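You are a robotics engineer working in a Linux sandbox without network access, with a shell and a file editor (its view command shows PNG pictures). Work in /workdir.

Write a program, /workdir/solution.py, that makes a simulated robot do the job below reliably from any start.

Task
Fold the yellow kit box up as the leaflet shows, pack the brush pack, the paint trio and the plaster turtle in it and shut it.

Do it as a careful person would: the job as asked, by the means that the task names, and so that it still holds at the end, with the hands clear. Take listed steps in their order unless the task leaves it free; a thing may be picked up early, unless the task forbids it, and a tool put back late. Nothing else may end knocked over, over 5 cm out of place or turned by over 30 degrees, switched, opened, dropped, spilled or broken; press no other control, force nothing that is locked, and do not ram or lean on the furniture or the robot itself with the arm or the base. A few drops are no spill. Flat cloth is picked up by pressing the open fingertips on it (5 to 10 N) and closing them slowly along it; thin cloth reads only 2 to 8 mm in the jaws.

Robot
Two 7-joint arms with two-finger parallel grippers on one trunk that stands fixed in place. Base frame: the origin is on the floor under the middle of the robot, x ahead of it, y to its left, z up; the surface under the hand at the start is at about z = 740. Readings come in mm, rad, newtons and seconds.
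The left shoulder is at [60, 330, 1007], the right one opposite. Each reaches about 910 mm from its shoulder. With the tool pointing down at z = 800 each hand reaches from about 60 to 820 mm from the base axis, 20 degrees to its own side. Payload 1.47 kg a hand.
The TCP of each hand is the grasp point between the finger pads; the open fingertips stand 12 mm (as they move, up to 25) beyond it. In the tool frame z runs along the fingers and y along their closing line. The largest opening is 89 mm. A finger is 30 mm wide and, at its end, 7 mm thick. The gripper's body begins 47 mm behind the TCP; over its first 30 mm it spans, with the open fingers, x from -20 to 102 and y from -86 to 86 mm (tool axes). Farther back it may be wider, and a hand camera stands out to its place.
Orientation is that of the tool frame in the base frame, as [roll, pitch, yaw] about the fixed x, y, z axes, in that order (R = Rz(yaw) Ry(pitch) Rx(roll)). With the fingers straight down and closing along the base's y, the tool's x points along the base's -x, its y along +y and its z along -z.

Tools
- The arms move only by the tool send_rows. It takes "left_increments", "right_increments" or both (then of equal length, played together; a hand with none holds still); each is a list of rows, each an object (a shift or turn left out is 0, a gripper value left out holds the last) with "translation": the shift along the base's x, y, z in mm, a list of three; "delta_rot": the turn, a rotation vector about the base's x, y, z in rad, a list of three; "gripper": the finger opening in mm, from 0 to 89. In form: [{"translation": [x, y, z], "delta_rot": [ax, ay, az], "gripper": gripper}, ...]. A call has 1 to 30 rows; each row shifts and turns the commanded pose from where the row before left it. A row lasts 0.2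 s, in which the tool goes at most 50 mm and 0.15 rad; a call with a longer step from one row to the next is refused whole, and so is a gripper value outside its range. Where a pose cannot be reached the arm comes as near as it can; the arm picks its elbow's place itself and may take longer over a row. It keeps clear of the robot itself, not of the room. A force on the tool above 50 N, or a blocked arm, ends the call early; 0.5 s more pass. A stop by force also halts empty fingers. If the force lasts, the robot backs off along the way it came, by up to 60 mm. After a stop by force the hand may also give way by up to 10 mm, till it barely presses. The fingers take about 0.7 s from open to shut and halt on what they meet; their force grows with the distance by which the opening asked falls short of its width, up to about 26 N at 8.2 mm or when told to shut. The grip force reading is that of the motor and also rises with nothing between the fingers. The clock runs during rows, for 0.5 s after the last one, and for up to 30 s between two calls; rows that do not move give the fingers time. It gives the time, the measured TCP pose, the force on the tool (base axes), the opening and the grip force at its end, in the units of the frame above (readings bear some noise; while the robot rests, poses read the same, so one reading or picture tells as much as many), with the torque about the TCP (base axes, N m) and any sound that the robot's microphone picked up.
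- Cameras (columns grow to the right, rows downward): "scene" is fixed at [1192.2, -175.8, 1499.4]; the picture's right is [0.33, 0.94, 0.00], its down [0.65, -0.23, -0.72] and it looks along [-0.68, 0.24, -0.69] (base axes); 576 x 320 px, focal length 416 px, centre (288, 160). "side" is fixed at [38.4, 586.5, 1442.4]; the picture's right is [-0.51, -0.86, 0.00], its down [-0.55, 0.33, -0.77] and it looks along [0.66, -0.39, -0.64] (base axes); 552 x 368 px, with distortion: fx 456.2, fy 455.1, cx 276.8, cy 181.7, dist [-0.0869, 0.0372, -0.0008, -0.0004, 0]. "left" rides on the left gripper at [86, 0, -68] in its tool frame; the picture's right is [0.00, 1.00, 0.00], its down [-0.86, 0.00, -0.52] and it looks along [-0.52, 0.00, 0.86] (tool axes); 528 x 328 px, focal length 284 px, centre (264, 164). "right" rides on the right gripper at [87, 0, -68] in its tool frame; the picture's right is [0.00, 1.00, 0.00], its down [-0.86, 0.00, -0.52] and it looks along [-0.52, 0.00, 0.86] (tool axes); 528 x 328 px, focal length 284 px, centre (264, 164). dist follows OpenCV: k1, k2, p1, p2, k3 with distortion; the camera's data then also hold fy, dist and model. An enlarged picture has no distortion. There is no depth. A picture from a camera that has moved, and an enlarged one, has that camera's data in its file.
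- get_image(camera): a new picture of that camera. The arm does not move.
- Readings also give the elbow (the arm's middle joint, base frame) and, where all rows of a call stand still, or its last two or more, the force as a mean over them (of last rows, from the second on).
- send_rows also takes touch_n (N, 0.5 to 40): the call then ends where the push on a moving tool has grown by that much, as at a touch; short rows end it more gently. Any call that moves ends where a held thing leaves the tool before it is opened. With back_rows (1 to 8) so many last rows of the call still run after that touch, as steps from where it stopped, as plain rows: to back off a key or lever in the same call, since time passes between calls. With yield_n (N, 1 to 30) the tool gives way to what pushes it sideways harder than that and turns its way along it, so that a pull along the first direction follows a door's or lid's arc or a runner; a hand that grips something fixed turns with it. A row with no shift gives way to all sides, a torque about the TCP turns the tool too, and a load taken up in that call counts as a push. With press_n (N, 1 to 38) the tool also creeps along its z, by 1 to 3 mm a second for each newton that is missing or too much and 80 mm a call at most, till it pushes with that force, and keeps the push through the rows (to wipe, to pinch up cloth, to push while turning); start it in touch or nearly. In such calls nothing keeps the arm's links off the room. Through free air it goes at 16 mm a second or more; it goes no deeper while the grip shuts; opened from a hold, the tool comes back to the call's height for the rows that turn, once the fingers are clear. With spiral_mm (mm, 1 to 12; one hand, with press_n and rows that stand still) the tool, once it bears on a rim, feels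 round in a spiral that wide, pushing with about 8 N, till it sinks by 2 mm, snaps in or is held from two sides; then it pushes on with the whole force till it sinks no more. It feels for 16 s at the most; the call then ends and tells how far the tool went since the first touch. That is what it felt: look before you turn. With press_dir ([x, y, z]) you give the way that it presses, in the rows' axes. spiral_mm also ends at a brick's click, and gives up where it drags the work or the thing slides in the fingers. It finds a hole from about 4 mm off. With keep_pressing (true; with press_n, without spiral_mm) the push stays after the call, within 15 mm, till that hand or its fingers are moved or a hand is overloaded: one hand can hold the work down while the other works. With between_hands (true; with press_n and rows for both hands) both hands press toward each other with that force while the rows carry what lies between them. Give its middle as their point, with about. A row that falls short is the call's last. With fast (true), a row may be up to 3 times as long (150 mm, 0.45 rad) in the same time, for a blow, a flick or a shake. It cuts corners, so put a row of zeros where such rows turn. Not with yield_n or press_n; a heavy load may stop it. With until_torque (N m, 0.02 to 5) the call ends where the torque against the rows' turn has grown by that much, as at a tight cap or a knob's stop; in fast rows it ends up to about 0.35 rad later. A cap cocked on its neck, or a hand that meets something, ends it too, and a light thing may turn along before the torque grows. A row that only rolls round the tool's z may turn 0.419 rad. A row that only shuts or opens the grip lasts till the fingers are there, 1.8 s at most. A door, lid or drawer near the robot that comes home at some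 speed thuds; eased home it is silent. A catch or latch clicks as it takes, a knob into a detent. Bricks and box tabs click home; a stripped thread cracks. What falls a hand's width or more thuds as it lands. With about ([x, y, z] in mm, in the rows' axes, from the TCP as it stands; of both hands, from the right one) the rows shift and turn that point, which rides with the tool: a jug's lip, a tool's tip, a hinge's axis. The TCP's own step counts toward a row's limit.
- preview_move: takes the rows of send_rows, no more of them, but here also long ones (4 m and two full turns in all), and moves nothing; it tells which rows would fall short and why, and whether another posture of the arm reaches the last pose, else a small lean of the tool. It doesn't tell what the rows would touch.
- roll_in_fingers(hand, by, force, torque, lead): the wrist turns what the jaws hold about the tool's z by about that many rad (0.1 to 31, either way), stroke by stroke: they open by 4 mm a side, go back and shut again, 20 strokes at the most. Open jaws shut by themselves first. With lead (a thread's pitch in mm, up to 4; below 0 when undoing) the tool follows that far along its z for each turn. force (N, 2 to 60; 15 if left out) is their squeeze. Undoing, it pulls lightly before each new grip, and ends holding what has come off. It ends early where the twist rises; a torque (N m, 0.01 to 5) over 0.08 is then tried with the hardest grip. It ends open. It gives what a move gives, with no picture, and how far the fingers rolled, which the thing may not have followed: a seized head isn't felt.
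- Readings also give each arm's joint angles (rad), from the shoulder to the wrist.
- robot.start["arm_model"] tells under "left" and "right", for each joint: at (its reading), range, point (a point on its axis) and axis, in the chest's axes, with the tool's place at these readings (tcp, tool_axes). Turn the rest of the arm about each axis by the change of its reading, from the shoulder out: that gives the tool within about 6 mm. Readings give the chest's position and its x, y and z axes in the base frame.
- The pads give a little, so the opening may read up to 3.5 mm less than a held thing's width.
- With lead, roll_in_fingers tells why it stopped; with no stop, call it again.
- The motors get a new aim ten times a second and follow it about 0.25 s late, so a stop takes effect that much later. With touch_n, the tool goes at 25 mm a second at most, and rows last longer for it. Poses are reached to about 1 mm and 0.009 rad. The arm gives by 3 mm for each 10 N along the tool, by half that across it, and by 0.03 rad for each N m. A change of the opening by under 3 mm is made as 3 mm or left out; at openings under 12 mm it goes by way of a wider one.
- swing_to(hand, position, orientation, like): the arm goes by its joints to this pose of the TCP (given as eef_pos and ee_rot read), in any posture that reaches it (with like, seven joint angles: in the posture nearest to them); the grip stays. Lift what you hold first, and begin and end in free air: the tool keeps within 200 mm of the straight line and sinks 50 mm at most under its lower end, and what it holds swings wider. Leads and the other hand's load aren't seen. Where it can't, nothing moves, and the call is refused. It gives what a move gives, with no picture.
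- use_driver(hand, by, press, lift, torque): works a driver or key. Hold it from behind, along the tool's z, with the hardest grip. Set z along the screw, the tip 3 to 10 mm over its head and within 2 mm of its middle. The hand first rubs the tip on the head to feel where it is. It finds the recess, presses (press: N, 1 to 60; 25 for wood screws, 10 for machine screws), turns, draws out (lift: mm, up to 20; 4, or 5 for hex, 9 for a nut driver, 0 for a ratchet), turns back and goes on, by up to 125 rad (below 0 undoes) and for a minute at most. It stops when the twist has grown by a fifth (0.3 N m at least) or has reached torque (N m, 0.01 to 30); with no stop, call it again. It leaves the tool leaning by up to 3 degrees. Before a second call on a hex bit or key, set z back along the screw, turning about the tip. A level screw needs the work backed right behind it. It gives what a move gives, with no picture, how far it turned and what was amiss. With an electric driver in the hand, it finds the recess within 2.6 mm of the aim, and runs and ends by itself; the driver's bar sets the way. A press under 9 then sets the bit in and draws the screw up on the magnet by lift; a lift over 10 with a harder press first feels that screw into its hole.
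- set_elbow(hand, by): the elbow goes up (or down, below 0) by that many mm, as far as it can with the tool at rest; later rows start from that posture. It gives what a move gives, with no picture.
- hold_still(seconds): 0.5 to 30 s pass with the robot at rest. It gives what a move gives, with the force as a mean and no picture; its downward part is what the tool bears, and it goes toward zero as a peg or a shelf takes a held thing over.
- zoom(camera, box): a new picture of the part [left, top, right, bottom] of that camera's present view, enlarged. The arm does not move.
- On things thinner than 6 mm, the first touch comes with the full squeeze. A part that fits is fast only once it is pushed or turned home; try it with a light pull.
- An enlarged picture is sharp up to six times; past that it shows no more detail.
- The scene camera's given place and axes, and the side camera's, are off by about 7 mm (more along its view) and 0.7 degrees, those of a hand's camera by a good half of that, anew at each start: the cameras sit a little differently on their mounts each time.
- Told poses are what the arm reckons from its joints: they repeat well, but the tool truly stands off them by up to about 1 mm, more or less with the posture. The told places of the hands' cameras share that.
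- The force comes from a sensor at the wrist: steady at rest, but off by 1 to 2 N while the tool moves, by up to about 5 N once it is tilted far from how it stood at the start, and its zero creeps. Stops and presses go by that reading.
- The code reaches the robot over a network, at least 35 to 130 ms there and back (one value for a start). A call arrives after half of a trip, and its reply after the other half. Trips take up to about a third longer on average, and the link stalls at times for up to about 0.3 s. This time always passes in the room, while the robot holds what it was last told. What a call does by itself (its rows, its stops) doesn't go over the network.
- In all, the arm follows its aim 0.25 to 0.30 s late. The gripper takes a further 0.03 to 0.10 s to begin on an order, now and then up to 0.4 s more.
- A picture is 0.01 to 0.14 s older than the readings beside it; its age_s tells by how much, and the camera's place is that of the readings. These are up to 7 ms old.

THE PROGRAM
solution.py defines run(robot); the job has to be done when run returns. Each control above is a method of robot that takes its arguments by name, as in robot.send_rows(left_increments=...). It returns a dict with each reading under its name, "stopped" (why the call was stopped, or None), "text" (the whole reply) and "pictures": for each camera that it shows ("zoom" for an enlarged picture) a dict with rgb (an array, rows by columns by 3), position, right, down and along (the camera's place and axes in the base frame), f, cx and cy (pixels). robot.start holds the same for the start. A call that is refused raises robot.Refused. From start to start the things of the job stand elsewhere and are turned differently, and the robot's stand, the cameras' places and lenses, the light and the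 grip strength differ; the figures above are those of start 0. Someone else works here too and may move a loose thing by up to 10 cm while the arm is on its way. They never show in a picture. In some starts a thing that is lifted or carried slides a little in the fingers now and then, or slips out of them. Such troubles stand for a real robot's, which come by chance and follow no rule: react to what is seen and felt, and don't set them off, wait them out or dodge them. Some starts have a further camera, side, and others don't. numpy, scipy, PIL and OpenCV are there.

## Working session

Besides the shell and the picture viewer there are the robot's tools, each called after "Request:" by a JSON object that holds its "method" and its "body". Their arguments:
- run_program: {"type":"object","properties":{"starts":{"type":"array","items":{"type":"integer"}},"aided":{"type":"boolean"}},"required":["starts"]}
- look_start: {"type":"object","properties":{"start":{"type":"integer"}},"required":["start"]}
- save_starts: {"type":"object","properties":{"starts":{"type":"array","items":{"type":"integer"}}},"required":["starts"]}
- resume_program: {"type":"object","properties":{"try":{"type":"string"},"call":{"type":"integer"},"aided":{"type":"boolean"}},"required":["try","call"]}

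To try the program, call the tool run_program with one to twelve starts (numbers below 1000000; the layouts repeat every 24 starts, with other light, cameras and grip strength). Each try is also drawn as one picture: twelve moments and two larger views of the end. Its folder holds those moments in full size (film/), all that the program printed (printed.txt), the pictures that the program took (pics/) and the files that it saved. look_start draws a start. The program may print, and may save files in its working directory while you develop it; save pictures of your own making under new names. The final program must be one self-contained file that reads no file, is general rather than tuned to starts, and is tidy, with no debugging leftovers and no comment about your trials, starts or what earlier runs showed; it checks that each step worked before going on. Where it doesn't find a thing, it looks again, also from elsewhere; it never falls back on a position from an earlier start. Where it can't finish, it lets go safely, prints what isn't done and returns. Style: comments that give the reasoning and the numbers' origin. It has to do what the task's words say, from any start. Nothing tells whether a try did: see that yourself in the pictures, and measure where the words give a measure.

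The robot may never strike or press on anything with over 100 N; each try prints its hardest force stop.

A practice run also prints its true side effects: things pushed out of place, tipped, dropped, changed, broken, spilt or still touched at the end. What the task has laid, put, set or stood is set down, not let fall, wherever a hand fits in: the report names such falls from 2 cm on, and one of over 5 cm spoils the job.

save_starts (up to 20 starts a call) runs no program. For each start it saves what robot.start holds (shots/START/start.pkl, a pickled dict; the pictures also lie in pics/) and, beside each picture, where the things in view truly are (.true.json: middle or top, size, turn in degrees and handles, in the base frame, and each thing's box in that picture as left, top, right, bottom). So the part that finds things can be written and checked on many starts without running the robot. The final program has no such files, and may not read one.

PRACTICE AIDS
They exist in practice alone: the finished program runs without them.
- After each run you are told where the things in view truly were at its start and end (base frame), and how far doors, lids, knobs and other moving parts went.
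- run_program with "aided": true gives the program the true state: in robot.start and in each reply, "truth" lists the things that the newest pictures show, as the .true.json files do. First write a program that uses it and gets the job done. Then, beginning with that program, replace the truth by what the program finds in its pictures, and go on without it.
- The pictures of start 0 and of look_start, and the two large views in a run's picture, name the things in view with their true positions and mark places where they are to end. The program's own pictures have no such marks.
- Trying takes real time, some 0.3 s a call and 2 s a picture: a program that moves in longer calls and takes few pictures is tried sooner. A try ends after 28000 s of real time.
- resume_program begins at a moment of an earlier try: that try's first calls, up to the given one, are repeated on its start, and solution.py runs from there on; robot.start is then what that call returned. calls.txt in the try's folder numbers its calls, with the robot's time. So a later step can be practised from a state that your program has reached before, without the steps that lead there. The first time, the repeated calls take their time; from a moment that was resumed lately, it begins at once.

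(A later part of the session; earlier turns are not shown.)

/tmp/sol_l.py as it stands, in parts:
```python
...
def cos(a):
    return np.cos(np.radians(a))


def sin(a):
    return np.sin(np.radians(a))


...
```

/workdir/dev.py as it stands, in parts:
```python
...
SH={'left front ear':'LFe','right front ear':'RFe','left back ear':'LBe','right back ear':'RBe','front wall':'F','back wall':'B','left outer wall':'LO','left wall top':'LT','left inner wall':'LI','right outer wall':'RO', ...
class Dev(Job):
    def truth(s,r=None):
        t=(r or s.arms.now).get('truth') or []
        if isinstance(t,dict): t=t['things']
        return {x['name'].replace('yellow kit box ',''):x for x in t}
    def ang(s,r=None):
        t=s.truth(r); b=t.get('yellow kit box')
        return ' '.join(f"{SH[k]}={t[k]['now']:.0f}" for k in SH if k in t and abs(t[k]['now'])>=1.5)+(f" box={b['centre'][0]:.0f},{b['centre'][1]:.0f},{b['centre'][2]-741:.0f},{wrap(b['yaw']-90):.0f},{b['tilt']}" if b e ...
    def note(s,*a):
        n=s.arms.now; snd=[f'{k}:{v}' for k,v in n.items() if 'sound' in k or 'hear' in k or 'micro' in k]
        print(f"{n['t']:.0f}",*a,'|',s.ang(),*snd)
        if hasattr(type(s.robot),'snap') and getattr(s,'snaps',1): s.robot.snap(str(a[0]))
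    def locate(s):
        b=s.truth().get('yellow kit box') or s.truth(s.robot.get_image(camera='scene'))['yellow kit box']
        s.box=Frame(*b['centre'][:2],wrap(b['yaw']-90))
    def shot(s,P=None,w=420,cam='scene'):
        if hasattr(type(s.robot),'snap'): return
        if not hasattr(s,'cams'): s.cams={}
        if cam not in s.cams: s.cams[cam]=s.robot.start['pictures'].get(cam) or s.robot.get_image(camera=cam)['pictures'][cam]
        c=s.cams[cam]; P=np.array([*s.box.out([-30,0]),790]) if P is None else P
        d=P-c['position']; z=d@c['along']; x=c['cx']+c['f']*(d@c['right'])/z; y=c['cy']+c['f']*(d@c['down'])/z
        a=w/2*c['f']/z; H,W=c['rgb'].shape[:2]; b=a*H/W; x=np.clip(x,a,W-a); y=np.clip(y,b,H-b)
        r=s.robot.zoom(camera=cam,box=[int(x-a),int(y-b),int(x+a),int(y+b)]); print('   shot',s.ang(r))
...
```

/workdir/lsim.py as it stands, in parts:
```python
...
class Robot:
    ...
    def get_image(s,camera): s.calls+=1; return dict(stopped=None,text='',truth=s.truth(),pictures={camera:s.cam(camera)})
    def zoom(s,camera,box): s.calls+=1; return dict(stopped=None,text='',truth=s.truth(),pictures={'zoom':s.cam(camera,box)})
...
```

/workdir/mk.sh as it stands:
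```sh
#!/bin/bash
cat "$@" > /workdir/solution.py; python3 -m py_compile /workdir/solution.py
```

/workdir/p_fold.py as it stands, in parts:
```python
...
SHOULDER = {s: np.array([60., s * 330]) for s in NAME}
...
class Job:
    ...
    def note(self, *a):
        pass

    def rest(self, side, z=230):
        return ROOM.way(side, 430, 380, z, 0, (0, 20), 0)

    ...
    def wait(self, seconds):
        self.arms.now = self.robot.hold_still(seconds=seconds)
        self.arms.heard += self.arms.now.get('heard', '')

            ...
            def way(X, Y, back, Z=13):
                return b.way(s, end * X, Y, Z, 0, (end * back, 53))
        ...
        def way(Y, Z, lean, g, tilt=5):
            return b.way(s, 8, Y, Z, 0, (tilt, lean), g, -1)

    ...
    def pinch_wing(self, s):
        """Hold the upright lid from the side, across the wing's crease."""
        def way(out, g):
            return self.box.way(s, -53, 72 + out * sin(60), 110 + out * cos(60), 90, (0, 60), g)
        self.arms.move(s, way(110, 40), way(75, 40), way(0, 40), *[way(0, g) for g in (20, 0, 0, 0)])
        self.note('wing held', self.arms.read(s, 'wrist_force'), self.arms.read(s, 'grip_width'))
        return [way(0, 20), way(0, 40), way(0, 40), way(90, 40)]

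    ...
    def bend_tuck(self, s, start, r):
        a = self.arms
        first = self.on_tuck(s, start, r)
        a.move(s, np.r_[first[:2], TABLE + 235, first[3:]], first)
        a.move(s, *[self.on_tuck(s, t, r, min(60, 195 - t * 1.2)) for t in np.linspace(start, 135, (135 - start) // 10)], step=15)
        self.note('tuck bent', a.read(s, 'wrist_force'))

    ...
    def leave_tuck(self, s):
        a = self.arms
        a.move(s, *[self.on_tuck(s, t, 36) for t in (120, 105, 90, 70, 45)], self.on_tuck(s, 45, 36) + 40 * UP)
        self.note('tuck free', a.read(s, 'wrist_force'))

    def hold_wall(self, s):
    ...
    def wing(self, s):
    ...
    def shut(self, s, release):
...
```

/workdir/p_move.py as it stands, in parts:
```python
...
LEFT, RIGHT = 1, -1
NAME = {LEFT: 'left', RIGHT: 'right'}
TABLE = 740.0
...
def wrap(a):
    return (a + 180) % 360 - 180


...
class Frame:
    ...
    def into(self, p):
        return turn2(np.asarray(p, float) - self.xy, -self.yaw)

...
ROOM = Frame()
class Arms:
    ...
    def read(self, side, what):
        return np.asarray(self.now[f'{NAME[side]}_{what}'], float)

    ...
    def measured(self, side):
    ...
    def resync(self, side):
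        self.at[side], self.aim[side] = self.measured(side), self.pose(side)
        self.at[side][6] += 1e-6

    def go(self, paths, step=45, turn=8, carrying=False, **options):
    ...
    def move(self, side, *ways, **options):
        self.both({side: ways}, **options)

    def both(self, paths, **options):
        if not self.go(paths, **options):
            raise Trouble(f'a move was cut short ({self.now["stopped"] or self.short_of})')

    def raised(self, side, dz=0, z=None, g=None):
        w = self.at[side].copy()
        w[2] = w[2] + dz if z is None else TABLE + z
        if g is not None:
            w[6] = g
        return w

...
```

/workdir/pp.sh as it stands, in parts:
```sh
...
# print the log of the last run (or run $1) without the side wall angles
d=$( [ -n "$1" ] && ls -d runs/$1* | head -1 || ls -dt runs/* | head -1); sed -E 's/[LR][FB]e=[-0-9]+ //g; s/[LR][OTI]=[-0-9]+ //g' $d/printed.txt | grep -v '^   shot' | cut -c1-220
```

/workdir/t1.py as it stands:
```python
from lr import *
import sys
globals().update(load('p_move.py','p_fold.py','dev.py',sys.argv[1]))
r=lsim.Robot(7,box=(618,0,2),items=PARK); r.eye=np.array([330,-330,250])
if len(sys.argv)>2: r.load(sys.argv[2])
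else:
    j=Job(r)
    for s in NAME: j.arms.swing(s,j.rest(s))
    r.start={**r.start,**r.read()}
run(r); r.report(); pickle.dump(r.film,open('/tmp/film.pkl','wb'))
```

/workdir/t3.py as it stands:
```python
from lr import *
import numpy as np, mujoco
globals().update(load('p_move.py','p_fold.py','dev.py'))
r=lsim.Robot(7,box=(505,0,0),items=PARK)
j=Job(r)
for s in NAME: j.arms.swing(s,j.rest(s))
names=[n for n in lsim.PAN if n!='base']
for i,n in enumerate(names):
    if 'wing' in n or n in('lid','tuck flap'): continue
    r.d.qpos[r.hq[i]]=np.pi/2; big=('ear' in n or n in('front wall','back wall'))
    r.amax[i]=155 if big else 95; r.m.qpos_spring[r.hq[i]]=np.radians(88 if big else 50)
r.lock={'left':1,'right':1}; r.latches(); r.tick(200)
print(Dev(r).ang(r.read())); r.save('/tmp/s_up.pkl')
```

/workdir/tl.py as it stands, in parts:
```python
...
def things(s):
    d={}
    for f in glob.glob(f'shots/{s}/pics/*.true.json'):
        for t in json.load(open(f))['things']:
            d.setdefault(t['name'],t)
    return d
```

```bash
cd /workdir; tail -5 runs/046_start17/calls.txt; ls runs/046_start17 runs/046_start17/pics runs/046_start17/film; python3 -c "
from tl import *
for s in [17,0,9,10]:
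    t=things(s)
    for k,v in t.items():
        if 'kit box ' not in k: print(s,k,v)
"; cat tl.py ortho.py sheet.py
```

```text
179 323.0 s send_rows
180 325.0 s send_rows
181 327.4 s send_rows
182 327.5 s get_image
183 327.5 s zoom
runs/046_start17:
calls.txt
film
film.png
pics
printed.txt
solution.py

runs/046_start17/film:
00_202s.png
01_214s.png
02_226s.png
03_239s.png
04_254s.png
05_269s.png
06_269s.png
07_286s.png
08_303s.png
09_319s.png
10_327s.png
11_328s.png

runs/046_start17/pics:
222_scene.json
222_scene.png
223_zoom.json
223_zoom.png
17 yellow kit box {'name': 'yellow kit box', 'centre': [646.0, -32.0, 741.0], 'size': [181.0, 104.0, 2.0], 'yaw': 113.0, 'tilt': 0, 'foot_top_z': [740.0, 742.0], 'box': [243, 189, 283, 231]}
17 brush pack {'name': 'brush pack', 'centre': [734.0, -356.0, 748.0], 'size': [115.0, 22.0, 16.0], 'yaw': -97.0, 'tilt': 0, 'foot_top_z': [740.0, 756.0], 'box': [272, 138, 289, 156]}
17 paint trio {'name': 'paint trio', 'centre': [621.0, -321.0, 749.0], 'size': [74.0, 22.0, 18.0], 'yaw': 135.0, 'tilt': 0, 'foot_top_z': [740.0, 758.0]}
17 plaster turtle {'name': 'plaster turtle', 'centre': [585.0, 272.0, 749.0], 'size': [57.0, 48.0, 19.0], 'yaw': 16.0, 'tilt': 0, 'foot_top_z': [740.0, 759.0], 'box': [220, 282, 243, 300]}
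0 yellow kit box {'name': 'yellow kit box', 'centre': [539.0, 91.0, 741.0], 'size': [181.0, 104.0, 2.0], 'yaw': -95.0, 'tilt': 0, 'foot_top_z': [740.0, 742.0], 'box': [308, 203, 406, 261]}
0 brush pack {'name': 'brush pack', 'centre': [620.0, -279.0, 748.0], 'size': [115.0, 22.0, 16.0], 'yaw': 111.0, 'tilt': 0, 'foot_top_z': [740.0, 756.0]}
0 paint trio {'name': 'paint trio', 'centre': [637.0, -112.0, 749.0], 'size': [74.0, 22.0, 18.0], 'yaw': 174.0, 'tilt': 0, 'foot_top_z': [740.0, 758.0], 'box': [387, 162, 410, 184]}
0 plaster turtle {'name': 'plaster turtle', 'centre': [620.0, 464.0, 749.0], 'size': [57.0, 48.0, 19.0], 'yaw': 172.0, 'tilt': 0, 'foot_top_z': [740.0, 759.0], 'box': [163, 259, 190, 284]}
9 yellow kit box {'name': 'yellow kit box', 'centre': [532.0, -116.0, 741.0], 'size': [181.0, 104.0, 2.0], 'yaw': -87.0, 'tilt': 0, 'foot_top_z': [740.0, 742.0], 'box': [242, 192, 318, 264]}
9 brush pack {'name': 'brush pack', 'centre': [695.0, -331.0, 748.0], 'size': [115.0, 22.0, 16.0], 'yaw': 130.0, 'tilt': 0, 'foot_top_z': [740.0, 756.0], 'box': [365, 271, 435, 320]}
9 paint trio {'name': 'paint trio', 'centre': [701.0, -184.0, 751.0], 'size': [74.0, 22.0, 18.0], 'yaw': -114.0, 'tilt': 0, 'foot_top_z': [742.0, 760.0], 'box': [365, 217, 378, 250]}
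9 plaster turtle {'name': 'plaster turtle', 'centre': [614.0, 262.0, 749.0], 'size': [57.0, 48.0, 19.0], 'yaw': -45.0, 'tilt': 0, 'foot_top_z': [740.0, 759.0], 'box': [270, 115, 288, 129]}
10 yellow kit box {'name': 'yellow kit box', 'centre': [506.0, -190.0, 741.0], 'size': [181.0, 104.0, 2.0], 'yaw': -74.0, 'tilt': 0, 'foot_top_z': [740.0, 742.0], 'box': [243, 145, 302, 181]}
10 brush pack {'name': 'brush pack', 'centre': [835.0, -331.0, 748.0], 'size': [115.0, 22.0, 16.0], 'yaw': -36.0, 'tilt': 0, 'foot_top_z': [740.0, 756.0], 'box': [160, 209, 199, 231]}
10 paint trio {'name': 'paint trio', 'centre': [675.0, -371.0, 749.0], 'size': [74.0, 22.0, 18.0], 'yaw': 92.0, 'tilt': 0, 'foot_top_z': [740.0, 758.0], 'box': [189, 168, 210, 183]}
10 plaster turtle {'name': 'plaster turtle', 'centre': [628.0, 143.0, 749.0], 'size': [57.0, 48.0, 19.0], 'yaw': 177.0, 'tilt': 0, 'foot_top_z': [740.0, 759.0], 'box': [339, 230, 358, 248]}
import json,glob,numpy as np
def things(s):
    d={}
    for f in glob.glob(f'shots/{s}/pics/*.true.json'):
        for t in json.load(open(f))['things']:
            d.setdefault(t['name'],t)
    return d
import cv2,numpy as np,json
def load(f):
    c=json.load(open(f.replace('.png','.json'))); c={k:(np.array(v) if isinstance(v,list) else v) for k,v in c.items()}
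    c['rgb']=cv2.imread(f)[:,:,::-1]; return c
def proj(c,P):
    d=P-c['position']; z=d@c['along']
    x=(d@c['right'])/z; y=(d@c['down'])/z
    if 'dist' in c:
        k1,k2,p1,p2,k3=c['dist']; r2=x*x+y*y; k=1+k1*r2+k2*r2*r2+k3*r2**3
        x,y=x*k+2*p1*x*y+p2*(r2+2*x*x),y*k+p1*(r2+2*y*y)+2*p2*x*y
    return c['cx']+c['f']*x, c['cy']+c.get('fy',c['f'])*y
def ortho(cs,c0,ang,u,v,res,z=741.8):
    U,V=np.meshgrid(np.arange(u[0],u[1],res),np.arange(v[1],v[0],-res))
    ev=np.array([np.cos(ang),np.sin(ang)]); eu=np.array([ev[1],-ev[0]])
    P=np.dstack([c0[0]+U*eu[0]+V*ev[0],c0[1]+U*eu[1]+V*ev[1],np.full_like(U,z)])
    acc=np.zeros(U.shape+(3,)); w=np.zeros(U.shape)
    for c in cs:
        x,y=proj(c,P); h,wd=c['rgb'].shape[:2]
        im=cv2.remap(np.ascontiguousarray(c['rgb']),(x-.5).astype('f4'),(y-.5).astype('f4'),cv2.INTER_CUBIC)
        m=((x>1)&(x<wd-1)&(y>1)&(y<h-1))*1.
        acc+=im*m[...,None]; w+=m
    return (acc/np.maximum(w,1e-6)[...,None]).astype('u1')
import sys,glob,cv2,numpy as np,os
run=sorted(glob.glob('runs/*'),key=os.path.getmtime)[-1] if sys.argv[1]=='last' else glob.glob(f'runs/{sys.argv[1]}*')[0]
fs=[f for f in sorted(glob.glob(run+'/pics/*.png')) if not os.path.basename(f).startswith('000')]
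cols=int(sys.argv[2]) if len(sys.argv)>2 else 3
if len(sys.argv)>3: fs=eval('fs['+sys.argv[3]+']') if ':' in sys.argv[3] else [fs[int(i)] for i in sys.argv[3].split(',')]
W=int(sys.argv[4]) if len(sys.argv)>4 else 520
ims=[]
for f in fs:
    im=cv2.imread(f); im=cv2.resize(im,(W,int(W*.6)),interpolation=cv2.INTER_AREA); cv2.putText(im,os.path.basename(f)[:-4],(4,14),0,.5,(0,0,255),1); ims.append(im)
while len(ims)%cols: ims.append(ims[0]*0)
cv2.imwrite('v/a.png',np.vstack([np.hstack(ims[i:i+cols]) for i in range(0,len(ims),cols)])); print(run,len(fs))
```

View /workdir/start0/pics/000_scene.png

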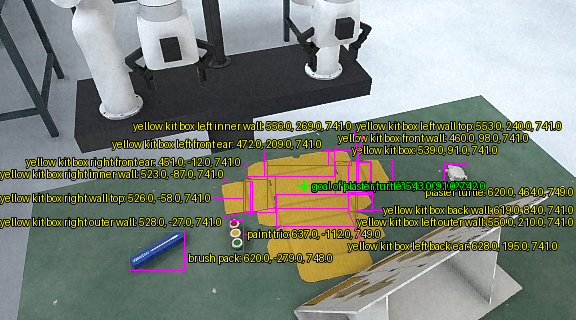

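```bash
cd /workdir; cat > e19.py <<'EOF'
def main(j,a):
    j.locate()
    for s in NAME: a.at[s][3]=0; a.resync(s)
    a.both({LEFT:[ROOM.way(LEFT,570,280,130,0,(0,0),89)],RIGHT:[ROOM.way(RIGHT,610,320,150,0,(0,0),89)]})
    r=j.robot
    for c in ('left','right'):
        x=r.get_image(camera=c)
        for t in j.truth(x).values():
            if 'kit' not in t['name'] or 'goal' in t['name']: print(c,t)
    r.zoom(camera='left',box=[194,60,334,150])
    a.both({LEFT:[ROOM.way(LEFT,570,272,60,0,(0,0),89)],RIGHT:[ROOM.way(RIGHT,610,320,70,0,(0,0),89)]})
    r.get_image(camera='left'); r.get_image(camera='right')
    a.both({LEFT:[ROOM.way(LEFT,570,272,60,90,(0,0),89)],RIGHT:[ROOM.way(RIGHT,720,356,100,0,(0,0),89)]})
    r.get_image(camera='left'); r.get_image(camera='right')
    j.shot(np.array([585,272,750.]),120)
EOF
./mk.sh p_move.py p_fold.py dev.py e19.py; cat lr.py
```

```text
import pickle,lsim,sys,importlib
def load(*parts):
    src=''.join(open(p).read() for p in parts); open('/tmp/sol_l.py','w').write(src); ns={}; exec(compile(src,'/tmp/sol_l.py','exec'),ns); return ns
PARK={'brush pack':(500,-400,0),'paint trio':(620,-400,0),'plaster turtle':(560,400,0)}
```

Request:
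{"method": "resume_program", "body": {"try": "046_start17", "call": 181, "aided": true}}

```text
start 17: the program ran to its end; ended at 335 s after 12 calls; force stops 0; side effects: none; picture: runs/051_start17/film.png
truly, at the start (base frame, mm): yellow kit box middle [646.0, -32.0, 741.0], turned 113.0 degrees; brush pack middle [734.0, -356.0, 748.0], turned -97.0 degrees; yellow kit box inside top [643.0, -33.0, 742.0], turned 113.0 degrees; paint trio middle [621.0, -321.0, 749.0], turned 135.0 degrees; plaster turtle middle [585.0, 272.0, 749.0], turned 16.0 degrees; yellow kit box right inner wall middle [577.0, 133.0, 741.0], turned to 0.0 degrees (shut 90.0, open 0.0); yellow kit box left lid wing middle [539.0, -189.0, 741.0], turned to 0.0 degrees (shut 90.0, open 0.0); yellow kit box tuck flap middle [430.0, -123.0, 741.0], turned to -0.0 degrees (shut 90.0, open 0.0); yellow kit box right back ear middle [531.0, 40.0, 741.0], turned to 0.0 degrees (shut 90.0, open 0.0); yellow kit box right lid wing middle [459.0, 1.0, 741.0], turned to 0.0 degrees (shut 90.0, open 0.0); yellow kit box right wall top middle [588.0, 106.0, 741.0], turned to 0.0 degrees (shut 90.0, open 0.0); yellow kit box lid middle [500.0, -94.0, 741.0], turned to -0.0 degrees (shut 90.0, open 0.0); yellow kit box right outer wall middle [600.0, 78.0, 741.0], turned to -0.0 degrees (shut 90.0, open 0.0); yellow kit box left back ear middle [618.0, -164.0, 741.0], turned to 0.0 degrees (shut 90.0, open 0.0); yellow kit box back wall middle [573.0, -63.0, 741.0], turned to -0.0 degrees (shut 90.0, open 0.0); yellow kit box right front ear middle [675.0, 101.0, 741.0], turned to -0.0 degrees (shut 90.0, open 0.0)
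truly, at the end (base frame, mm): yellow kit box middle [495.0, 7.0, 741.0], turned 95.0 degrees; brush pack middle [734.0, -356.0, 748.0], turned -97.0 degrees; paint trio middle [621.0, -321.0, 749.0], turned 135.0 degrees; plaster turtle middle [585.0, 272.0, 749.0], turned 16.0 degrees; yellow kit box right wall top middle [488.0, 96.0, 797.0], turned to 87.9 degrees (shut 90.0, open 0.0); yellow kit box right outer wall middle [488.0, 98.0, 769.0], turned to 89.5 degrees (shut 90.0, open 0.0); yellow kit box right lid wing middle [434.0, 106.0, 849.0], turned to 0.6 degrees (shut 90.0, open 0.0); yellow kit box lid middle [442.0, 3.0, 848.0], turned to 0.3 degrees (shut 90.0, open 0.0); yellow kit box back wall middle [443.0, 3.0, 769.0], turned to 89.3 degrees (shut 90.0, open 0.0); yellow kit box tuck flap middle [443.0, 3.0, 924.0], turned to 3.7 degrees (shut 90.0, open 0.0); leaflet middle [910.0, -77.0, 873.0], turned -92.0 degrees; yellow kit box left outer wall middle [503.0, -83.0, 769.0], turned to 89.6 degrees (shut 90.0, open 0.0)
truly, parts that move: yellow kit box right inner wall turns from 90 (shut) to 0 (open) degrees: 0 at the start, 0 to 91.4 on the way, 91.4 at the end; yellow kit box left lid wing turns from 90 (shut) to 0 (open) degrees: 0 at the start, -1.1 to 0 on the way, -1.1 at the end; yellow kit box tuck flap turns from 90 (shut) to 0 (open) degrees: -0 at the start, -0 to 3.7 on the way, 3.7 at the end; yellow kit box right back ear turns from 90 (shut) to 0 (open) degrees: 0 at the start, 0 to 89.5 on the way, 89.5 at the end; yellow kit box right lid wing turns from 90 (shut) to 0 (open) degrees: 0 at the start, 0 to 0.6 on the way, 0.6 at the end; yellow kit box right wall top turns from 90 (shut) to 0 (open) degrees: 0 at the start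, 0 to 87.9 on the way, 87.9 at the end; yellow kit box lid turns from 90 (shut) to 0 (open) degrees: -0 at the start, -0 to 0.3 on the way, 0.3 at the end; yellow kit box right outer wall turns from 90 (shut) to 0 (open) degrees: -0 at the start, -0 to 89.5 on the way, 89.5 at the end
left {'name': 'brush pack', 'centre': [734.0, -356.0, 748.0], 'size': [115.0, 22.0, 16.0], 'yaw': -97.0, 'tilt': 0, 'foot_top_z': [740.0, 756.0]}
left {'name': 'paint trio', 'centre': [621.0, -321.0, 749.0], 'size': [74.0, 22.0, 18.0], 'yaw': 135.0, 'tilt': 0, 'foot_top_z': [740.0, 758.0]}
left {'name': 'plaster turtle', 'centre': [585.0, 272.0, 749.0], 'size': [57.0, 48.0, 19.0], 'yaw': 16.0, 'tilt': 0, 'foot_top_z': [740.0, 759.0]}
right {'name': 'brush pack', 'centre': [734.0, -356.0, 748.0], 'size': [115.0, 22.0, 16.0], 'yaw': -97.0, 'tilt': 0, 'foot_top_z': [740.0, 756.0]}
right {'name': 'paint trio', 'centre': [621.0, -321.0, 749.0], 'size': [74.0, 22.0, 18.0], 'yaw': 135.0, 'tilt': 0, 'foot_top_z': [740.0, 758.0]}
right {'name': 'plaster turtle', 'centre': [585.0, 272.0, 749.0], 'size': [57.0, 48.0, 19.0], 'yaw': 16.0, 'tilt': 0, 'foot_top_z': [740.0, 759.0]}
   shot B=89 LO=90 RO=90 RT=88 Tk=4 box=495,7,0,5,0
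```

```bash
cd /workdir; python3 sheet.py last 3 -8: 528; ls runs/051_start17/pics
```

```text
runs/051_start17 8
225_left.json
225_left.png
226_right.json
226_right.png
227_zoom.json
227_zoom.png
229_left.json
229_left.png
230_right.json
230_right.png
232_left.json
232_left.png
233_right.json
233_right.png
234_scene.json
234_scene.png
235_zoom.json
235_zoom.png
```

View /workdir/v/a.png

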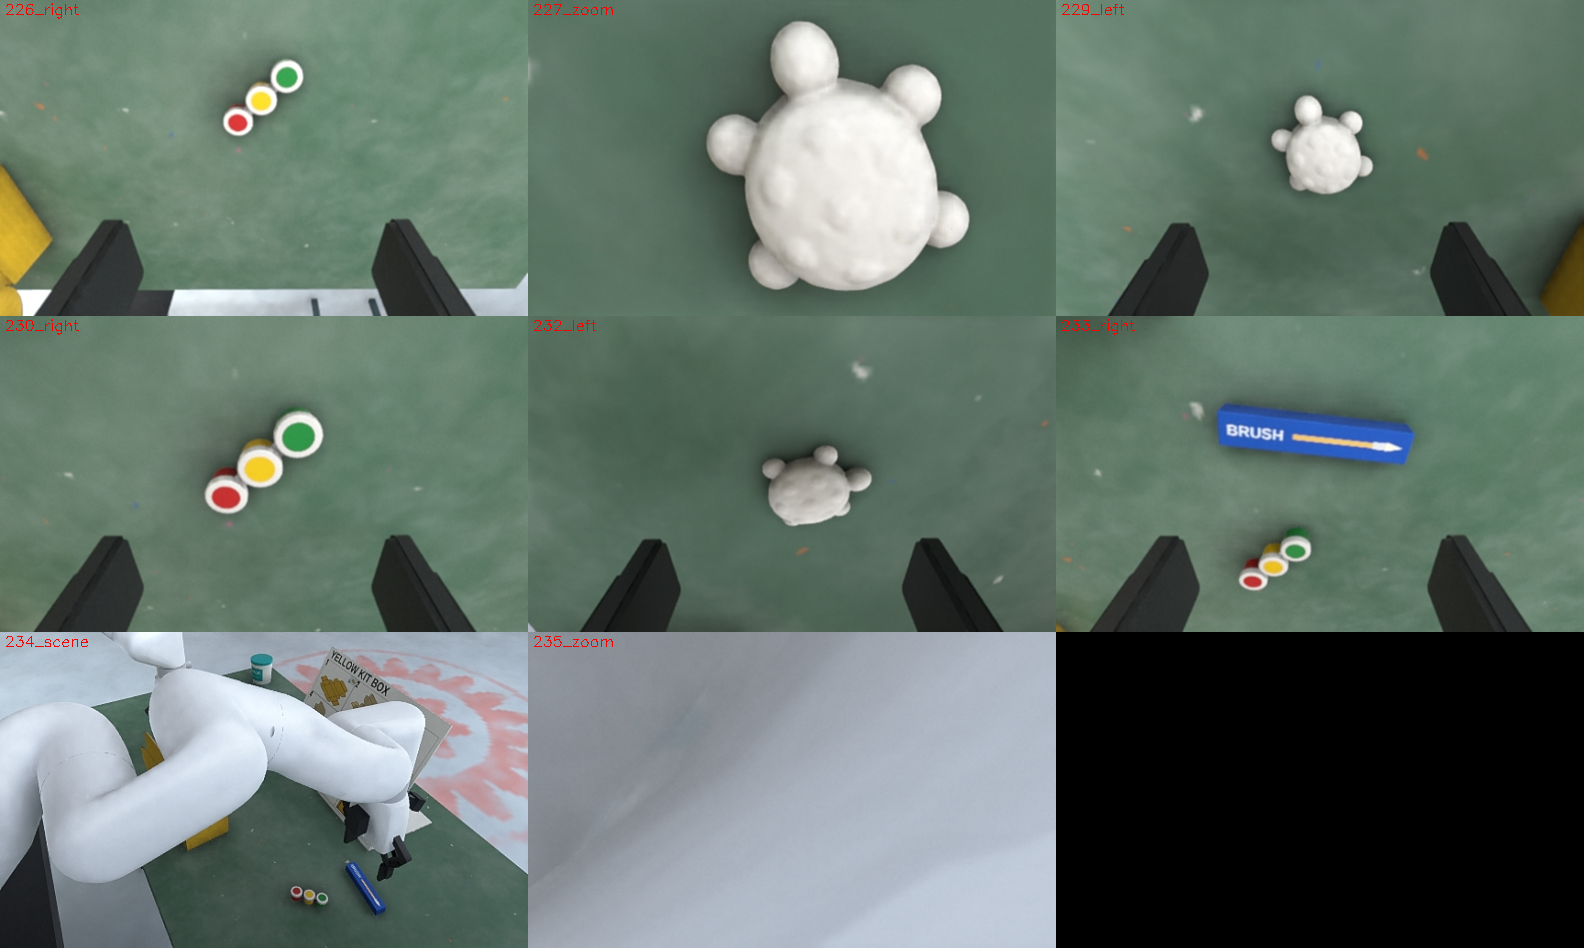

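```bash
cd /workdir; cat > lay.py <<'EOF'
from tl import *
import cv2, lsim
E=[350,450,350,400,300,400,400,350,350,350,400,350,400,350,300,350,250,350,400,350,400,300,450,400]
ims=[]
def T(p): 
    p=np.asarray(p,float); return np.int32(np.c_[(600-p[:,1])/4,(1150-p[:,0])/4])
def rot(p,a): a=np.radians(a); return np.asarray(p,float)@np.array([[np.cos(a),np.sin(a)],[-np.sin(a),np.cos(a)]])
names=set()
for s in range(24):
    t=things(s); im=np.full((250,300,3),255,'u1'); names|={k for k in t if 'kit box' not in k}
    b=t['yellow kit box']
    for n,P in lsim.PAN.items(): cv2.fillPoly(im,[T(rot(P[4],b['yaw']-90)+b['centre'][:2])],(0,200,240) if n!='tuck flap' else (0,120,240))
    cv2.polylines(im,[T([(E[s],-600),(E[s],600)])],0,(0,128,0))
    o=[]
    for k,v in t.items():
        if 'kit box' in k: continue
        a,c=v['size'][0]/2,v['size'][1]/2
        cv2.polylines(im,[T(rot([(-a,-c),(a,-c),(a,c),(-a,c)],v['yaw'])+v['centre'][:2])],1,(200,0,0)); o.append(f"{k[:6]}({v['centre'][0]:.0f},{v['centre'][1]:.0f},{v['yaw']:.0f})")
        if k=='leaflet' and s==0: print(v)
    cv2.putText(im,str(s),(3,14),0,.5,(0,0,0)); cv2.rectangle(im,(0,0),(299,249),(0,0,0)); ims.append(im); print(s,E[s],b['centre'][:2],b['yaw']-90,*sorted(o))
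print(names)
cv2.imwrite('v/a.png',np.vstack([np.hstack(ims[i:i+6]) for i in range(0,24,6)]))
EOF
python3 lay.py
```

```text
0 350 [539.0, 91.0] -185.0 brush (620,-279,111) paint (637,-112,174) plaste(620,464,172)
1 450 [593.0, 106.0] 67.0 brush (586,-363,-113) paint (623,-197,176) plaste(536,336,-46)
2 350 [538.0, -58.0] -75.0 brush (594,-276,134) paint (425,-288,-95) plaste(590,325,37)
3 400 [611.0, 27.0] -264.0 brush (684,-324,-142) paint (496,-341,-108) plaste(623,270,-40)
4 300 [510.0, -16.0] -219.0 brush (445,-342,70) paint (587,-387,108) plaste(535,275,120)
5 400 [539.0, -201.0] -63.0 brush (759,-379,-41) paint (562,-403,130) plaste(717,131,-1)
6 400 [582.0, 88.0] -236.0 brush (726,-296,-91) paint (599,-296,166) plaste(617,304,31)
7 350 [548.0, 30.0] -216.0 brush (501,-236,145) paint (691,-254,29) plaste(553,285,145)
8 350 [482.0, -216.0] -129.0 brush (735,-396,93) paint (643,-424,53) plaste(583,197,-38)
9 350 [532.0, -116.0] -177.0 brush (695,-331,130) paint (701,-184,-114) plaste(614,262,-45)
10 400 [506.0, -190.0] -164.0 brush (835,-331,-36) paint (675,-371,92) plaste(628,143,177)
11 350 [604.0, 106.0] 27.0 brush (688,-213,-84) paint (551,-262,94) plaste(438,342,35)
12 400 [590.0, -32.0] 58.0 brush (768,-345,-139) paint (574,-314,-55) plaste(672,154,24)
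13 350 [460.0, 10.0] -187.0 brush (620,-250,-126) paint (428,-319,179) plaste(620,368,134)
14 300 [508.0, 171.0] -263.0 brush (669,-300,-66) paint (571,-233,28) plaste(705,368,30)
15 350 [558.0, 35.0] -145.0 brush (681,-233,141) paint (439,-193,19) plaste(676,311,130)
16 250 [406.0, -30.0] -206.0 brush (619,-242,68) paint (474,-299,-92) plaste(383,315,-20)
17 350 [646.0, -32.0] 23.0 brush (734,-356,-97) paint (621,-321,135) plaste(585,272,16)
18 400 [637.0, 67.0] -37.0 brush (663,-201,-61) paint (591,-231,81) plaste(504,350,-128)
19 350 [578.0, -49.0] -25.0 brush (733,-272,-142) paint (587,-420,29) plaste(469,231,105)
20 400 [599.0, -18.0] -116.0 brush (604,-223,16) paint (767,-219,-16) plaste(680,388,76)
21 300 [532.0, -1.0] 77.0 brush (658,-302,59) paint (429,-290,-41) plaste(410,228,47)
22 450 [626.0, -76.0] -161.0 brush (650,-423,-122) paint (504,-266,-59) plaste(587,248,-142)
23 400 [612.0, -47.0] 54.0 brush (702,-435,-61) paint (781,-272,64) plaste(587,356,35)
{'paint trio', 'brush pack', 'plaster turtle'}
```

View /workdir/v/a.png

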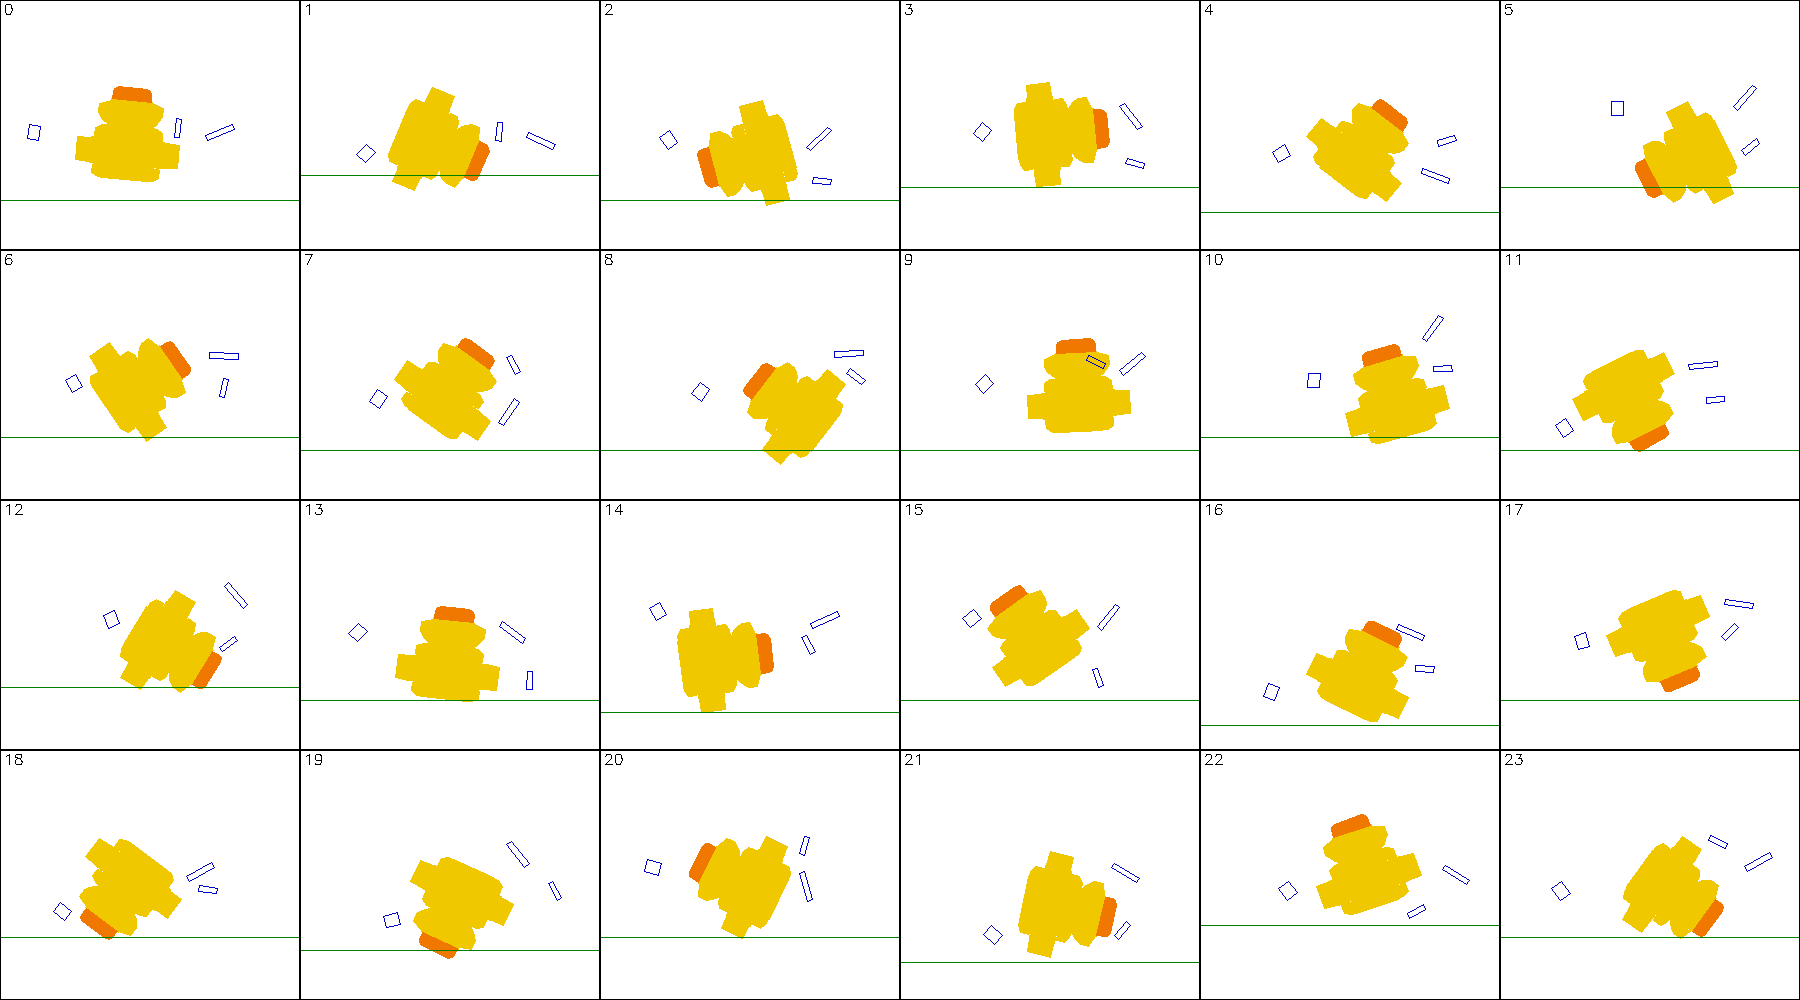

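```bash
cd /workdir; cat > p_pack.py <<'EOF'


WIDTH = {'brush pack': 22, 'paint trio': 22, 'plaster turtle': 48}


class Pack(Job):
    def pick(self, s, name, place):
        a, width = self.arms, WIDTH[name]
        az = (s * place.yaw + 70) % 180 - 70
        out = place.xy - SHOULDER[s]
        far = np.linalg.norm(out)
        lean = -out / far * np.clip((far - 690) / 5, 0, 25)
        low = 3 + 18 * sin(np.linalg.norm(lean))

        def way(Z, g):
            return np.array([*place.xy, TABLE + Z, s * az, *lean, g, 0])
        a.move(s, way(90, width + 20), way(35, width + 20))
        a.move(s, way(low, width + 20), step=16)
        a.move(s, *[way(low, g) for g in (width + 8, width - 10, width - 10, width - 10)])
        self.note('gripped', a.read(s, 'grip_width'), a.read(s, 'grip_force'), a.read(s, 'wrist_force'))
        a.move(s, way(low + 30, width - 10), step=15, carrying=True)
        self.note('lifted', a.read(s, 'grip_width'), a.read(s, 'grip_force'), a.read(s, 'wrist_force'))
        return wrap(s * az - place.yaw)

    def put_in(self, s, name, X, Y, az):
        a, b, width = self.arms, self.box, WIDTH[name]

        def way(X, Y, Z, g=width - 10):
            return b.way(s, X, Y, Z, az, g=g)
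        a.move(s, way(25, 190, 40), way(25, 170, 78), way(25, 100, 78), way(X + 6, Y, 78), way(X, Y, 55), way(X, Y, 18), carrying=True, step=30)
        self.note('over', a.read(s, 'grip_width'), a.read(s, 'grip_force'), a.read(s, 'wrist_force'))
        a.go({s: [way(X, Y, 2)]}, step=5, touch_n=4)
        Z = a.measured(s)[2] - TABLE
        self.note('down', Z, a.now['stopped'], a.read(s, 'wrist_force'))
        a.move(s, *[way(X, Y, Z, width + 8)] * 3, way(X, Y, 28, width + 8), step=12)
        self.note('let go')

    def push_back(self, s):
        a, b = self.arms, self.box
        a.move(s, b.way(s, 26, 0, 28, 90), b.way(s, 26, 0, 28, 90), b.way(s, 26, 0, 10, 90), step=12)
        self.note('in front', a.read(s, 'wrist_force'))
        a.move(s, b.way(s, 5, 0, 10, 90, (2, 0), 6), b.way(s, -6, 0, 10, 90, (10, 0), 24), step=6)
        self.note('pushed', a.read(s, 'wrist_force'))
        a.move(s, b.way(s, 8, 0, 26, 90, (2, 0), 20), step=12)

    def leave_box(self, s):
        a, b = self.arms, self.box
        az, g = s * wrap(a.at[s][3] - b.yaw), a.at[s][6]
        a.move(s, a.raised(s, z=55), b.way(s, 20, 50, 85, az, g=g), b.way(s, 30, 200, 90, az, g=g))
EOF
sed -i 's/^class Dev(Job):/class Dev(Pack):/' dev.py
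cat > e20.py <<'EOF'
def item(j,n):
    t=j.truth().get(n) or j.truth(j.robot.get_image(camera='right' if n!='plaster turtle' else 'left'))[n]
    f=Frame(*t['centre'][:2],t['yaw'])
    if n=='plaster turtle': f.xy=f.out([-5,0])
    return f
def where(j):
    for n in WIDTH:
        t=j.truth().get(n)
        if t: print('    ',n,j.box.into(t['centre'][:2]),t['centre'][2]-740,wrap(t['yaw']-j.box.yaw),t['tilt'])
def main(j,a):
    loc=hasattr(type(j.robot),'snap')
    j.locate()
    if loc: j.robot.eye=np.array([330,-300,100]); j.robot.at=[0,0,100]; j.robot.f=550
    for s in NAME: a.at[s][3]=0; a.resync(s)
    P={n:item(j,n) for n in WIDTH}
    j.pick(RIGHT,'brush pack',P['brush pack']); j.put_in(RIGHT,'brush pack',5,0,90); where(j); j.push_back(RIGHT); where(j); j.leave_box(RIGHT)
    j.locate(); j.pick(RIGHT,'paint trio',P['paint trio']); j.put_in(RIGHT,'paint trio',9,43,42); where(j); j.leave_box(RIGHT); a.move(RIGHT,j.rest(RIGHT))
    j.locate(); d=j.pick(LEFT,'plaster turtle',P['plaster turtle']); j.put_in(LEFT,'plaster turtle',7 if abs(d)<90 else 14,31,0); where(j); j.leave_box(LEFT)
    j.locate(); a.move(LEFT,j.box.way(LEFT,60,60,150,0,(0,10),89)); j.robot.get_image(camera='left'); a.move(LEFT,j.box.way(LEFT,40,220,160,60,(0,30),40))
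    j.locate()
    back=j.pinch_wing(LEFT)
    j.bend_tuck(RIGHT,-15,36); j.wait(3); j.leave_tuck(RIGHT)
    a.both({LEFT:back+[j.box.way(LEFT,-20,220,160,30,(0,50))],RIGHT:[a.at[RIGHT]]*3+[j.box.way(RIGHT,40,150,220,40,(10,15),30)]})
    j.locate(); back=j.hold_wall(RIGHT); j.wing(LEFT); a.move(RIGHT,*back)
    j.locate(); back=j.hold_wall(LEFT); j.wing(RIGHT); where(j)
    if loc: j.locate()
    j.shut(RIGHT,back); a.move(RIGHT,j.rest(RIGHT)); j.wait(5); j.note('shut'); where(j)
EOF
sed -i "s/load('p_move.py','p_fold.py','dev.py'/load('p_move.py','p_fold.py','p_pack.py','dev.py'/" t1.py t3.py
ls /tmp/*.pkl; time python3 t1.py e20.py /tmp/s_up.pkl | sed -E 's/[LR][FB]e=[-0-9]+ //g; s/[LR][OTI]=[-0-9]+ //g' | cut -c1-250 | head -60
```

```text
/tmp/film.pkl
/tmp/s_ears.pkl
/tmp/s_long.pkl
/tmp/s_side.pkl
/tmp/s_up.pkl
13 gripped 21.842277977571662 26.0 [ 0.  -0.  -0.3] | F=90 B=90 box=505,-0,-0,0,0.1
14 lifted 21.84227135414253 26.0 [-0.3  0.1 -0.3] | F=90 B=90 box=505,-0,-0,0,0.1
19 over 21.84227313889121 26.0 [ 0.1  0.1 -0.2] | F=90 B=90 box=505,-0,-0,0,0.1
21 down 4.620048030808221 stopped (right hand): the force on the tool changed by as much as was asked [-0.3 -0.1 -0.1] | F=90 B=90 box=505,0,-0,0,0.1
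22 let go | F=90 B=90 box=505,0,-0,0,0.1
     brush pack [6.  1.4] 9.799999999999955 -90.0 0.0
     paint trio [ 115. -400.] 9.0 0.0 0.0
     plaster turtle [ 55. 400.] 9.5 0.0 0.0
24 in front [-0.  -0.2  0.2] | F=90 B=90 box=505,0,-0,0,0.1
25 pushed [0.2 0.1 0.1] | F=90 B=90 box=505,0,-0,0,0.1
     brush pack [-34.5   1.3] 9.799999999999955 -90.0 0.2
     paint trio [ 115. -400.] 9.0 0.0 0.0
     plaster turtle [ 55. 400.] 9.5 0.0 0.0
34 gripped 21.86788051999589 26.0 [ 0.2 -0.1 -0.3] | F=90 B=90 box=505,0,-0,0,0.1
34 lifted 21.867882415630127 26.0 [ 0.1 -0.1 -0.2] | F=90 B=90 box=505,0,-0,0,0.1
39 over 21.869546356853565 26.0 [-0.2 -1.2  5.9] | F=90 B=90 box=505,0,0,0,0.1
39 down 20.36253875263037 stopped (right hand): the force on the tool changed by as much as was asked [0.2 0.3 0.6] | F=90 B=90 box=505,0,0,0,0.1
40 let go | F=90 B=90 box=505,-0,0,0,0.1
     brush pack [-35.2   0.9] 9.899999999999977 -89.8 0.2
     paint trio [ 10.1 -42.9] 18.799999999999955 -42.599999999999994 12.9
     plaster turtle [ 55. 400.] 9.5 0.0 0.0
48 gripped 39.915129150096945 19.151228342098875 [-0.2  0.1 -0.4] | F=90 B=90 box=505,-0,0,0,0.1
49 lifted 39.91502602615803 19.15041736153745 [-0.1 -0.2 -0.4] | F=90 B=90 box=505,-0,0,0,0.1
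53 over 39.91493427412374 19.1490291337052 [-0.2 -0.  -0.4] | F=90 B=90 box=505,-0,0,0,0.1
54 down 3.5691724662672186 stopped (left hand): the force on the tool changed by as much as was asked [-0.  -0.1 -0.1] | F=90 B=90 box=505,-0,0,0,0.1
56 let go | F=90 B=90 box=505,-0,0,0,0.1
     brush pack [-36.4   0.9] 9.799999999999955 -90.1 0.1
     paint trio [ 10.3 -41.3] 10.799999999999955 -45.19999999999999 0.1
     plaster turtle [12.3 31. ] 11.5 0.0 0.0
64 wing held [-0.1  0.8  0.5] 1.6386329767616787 | F=90 B=90 box=505,-0,0,0,0.1
71 tuck bent [0.8 0.4 2.3] | F=90 B=89 Tk=134 box=504,-0,0,-0,0.1
76 tuck free [-0.3  0.1  0.1] | F=90 B=90 Tk=81 box=504,-1,0,-0,0.1
84 wall held [-4.3 -1.4 -1.4] 5.901144911491904 | F=88 B=90 Tk=73 box=487,1,0,0,0.3
89 wing [ 0.4  0.2 -0.4] | F=89 B=83 Lid=-5 RW=150 Tk=72 box=491,0,0,0,0.0
94    let go | F=88 B=90 RW=90 Tk=71 box=494,1,1,-0,0.7
100 wall held [ 4.8 -1.6  0.2] 5.817698875184897 | F=88 B=90 RW=89 Tk=71 box=487,-1,0,0,0.3
106 wing [ 0.8 -1.  -0.2] | F=88 B=83 Lid=-5 LW=150 RW=88 Tk=71 box=492,-0,0,-0,0.1
111    let go | F=88 B=90 Lid=2 LW=90 RW=88 Tk=71 box=494,-1,1,-0,1.3
     brush pack [ -4.1 -21. ] 11.200000000000045 -64.0 2.1
     paint trio [ 31.1 -29. ] 12.700000000000045 -67.2 1.7
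     plaster turtle [-12.6  58.9] 12.200000000000045 -12.900000000000006 1.2
116 tuck bent [0.2 1.5 2. ] | F=88 B=88 Lid=4 LW=89 RW=88 Tk=107 box=500,-1,3,-0,3.3
117 vee 0 [0.  0.4 2.3] | F=88 B=88 Lid=5 LW=89 RW=88 Tk=119 box=500,-1,3,0,3.1
118 vee 11 [ 0.4 -1.2  1.4] | F=88 B=92 Lid=8 LW=89 RW=88 Tk=122 box=499,-1,1,-0,1.5
119 vee 22 [-0.3 -1.6  2.6] | F=90 B=92 Lid=15 LW=89 RW=88 Tk=126 box=500,-2,-0,0,0.1
120 vee 33 [-2.8  0.9  3.9] | F=89 B=92 Lid=23 LW=89 RW=86 Tk=131 box=503,-2,0,1,0.1
124 vee 40 [ 0.5 -0.1  3.4] | F=89 B=92 Lid=30 LW=89 RW=86 Tk=132 box=503,-2,0,2,0.1
124 vee 46 [ 1.2 -0.1  3.1] | F=89 B=92 Lid=37 LW=89 RW=86 Tk=132 box=503,-2,0,2,0.1
125 vee 52 [1.7 0.2 3. ] | F=89 B=92 Lid=44 LW=89 RW=87 Tk=133 box=503,-2,0,2,0.1
126 vee 59 [ 1.4 -0.2  3. ] | F=89 B=92 Lid=52 LW=89 RW=89 Tk=132 box=502,-2,0,2,0.1
127 vee 65 [ 1.9 -0.3  2.6] | F=89 B=92 Lid=59 LW=90 RW=90 Tk=132 box=501,-2,0,2,0.1
128 vee 71 [1.9 0.1 2.6] | F=89 B=92 Lid=65 LW=91 RW=91 Tk=132 box=501,-2,0,2,0.1
130 opened [-0.5 -0.3  1.3] | F=83 B=92 Lid=70 LW=92 RW=92 Tk=98 box=502,-3,0,2,0.1
131 top 80 [-0.7 -0.   1.5] | F=83 B=92 Lid=76 LW=94 RW=94 Tk=97 box=502,-3,0,3,0.1
132 top 85 [-0.1 -0.1  1.4] | F=83 B=92 Lid=82 LW=95 RW=95 Tk=94 box=502,-3,-0,3,0.1
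132 top 89 [-0.2 -0.5  1.9] | F=83 B=92 Lid=87 LW=95 RW=95 Tk=91 box=502,-3,-0,3,0.1
133 top 92 [-0.1 -0.3  1.9] | F=83 B=92 Lid=91 LW=96 RW=96 Tk=88 box=502,-3,-0,3,0.1
134 top 95 [-1.5 -2.3 10.3] | F=83 B=92 Lid=91 LW=96 RW=96 Tk=88 box=502,-3,-0,3,0.0
135 top 98 [-1.6 -3.1 17.8] | F=83 B=92 Lid=91 LW=95 RW=96 Tk=88 box=503,-3,-0,3,0.1
140 shut  | F=83 B=91 Lid=73 LW=92 RW=93 Tk=97 box=504,-3,-0,4,0.1
real	0m39.463s
user	0m39.299s
sys	0m0.167s
```

```bash
cd /workdir; sed -i 's/way(X + 6, Y, 78)/way(X + 2, Y, 78)/' p_pack.py; sed -i 's/9,43,42/9,42,47/' e20.py; ./mk.sh p_move.py p_fold.py p_pack.py dev.py e20.py
```

```text
(no output)
```

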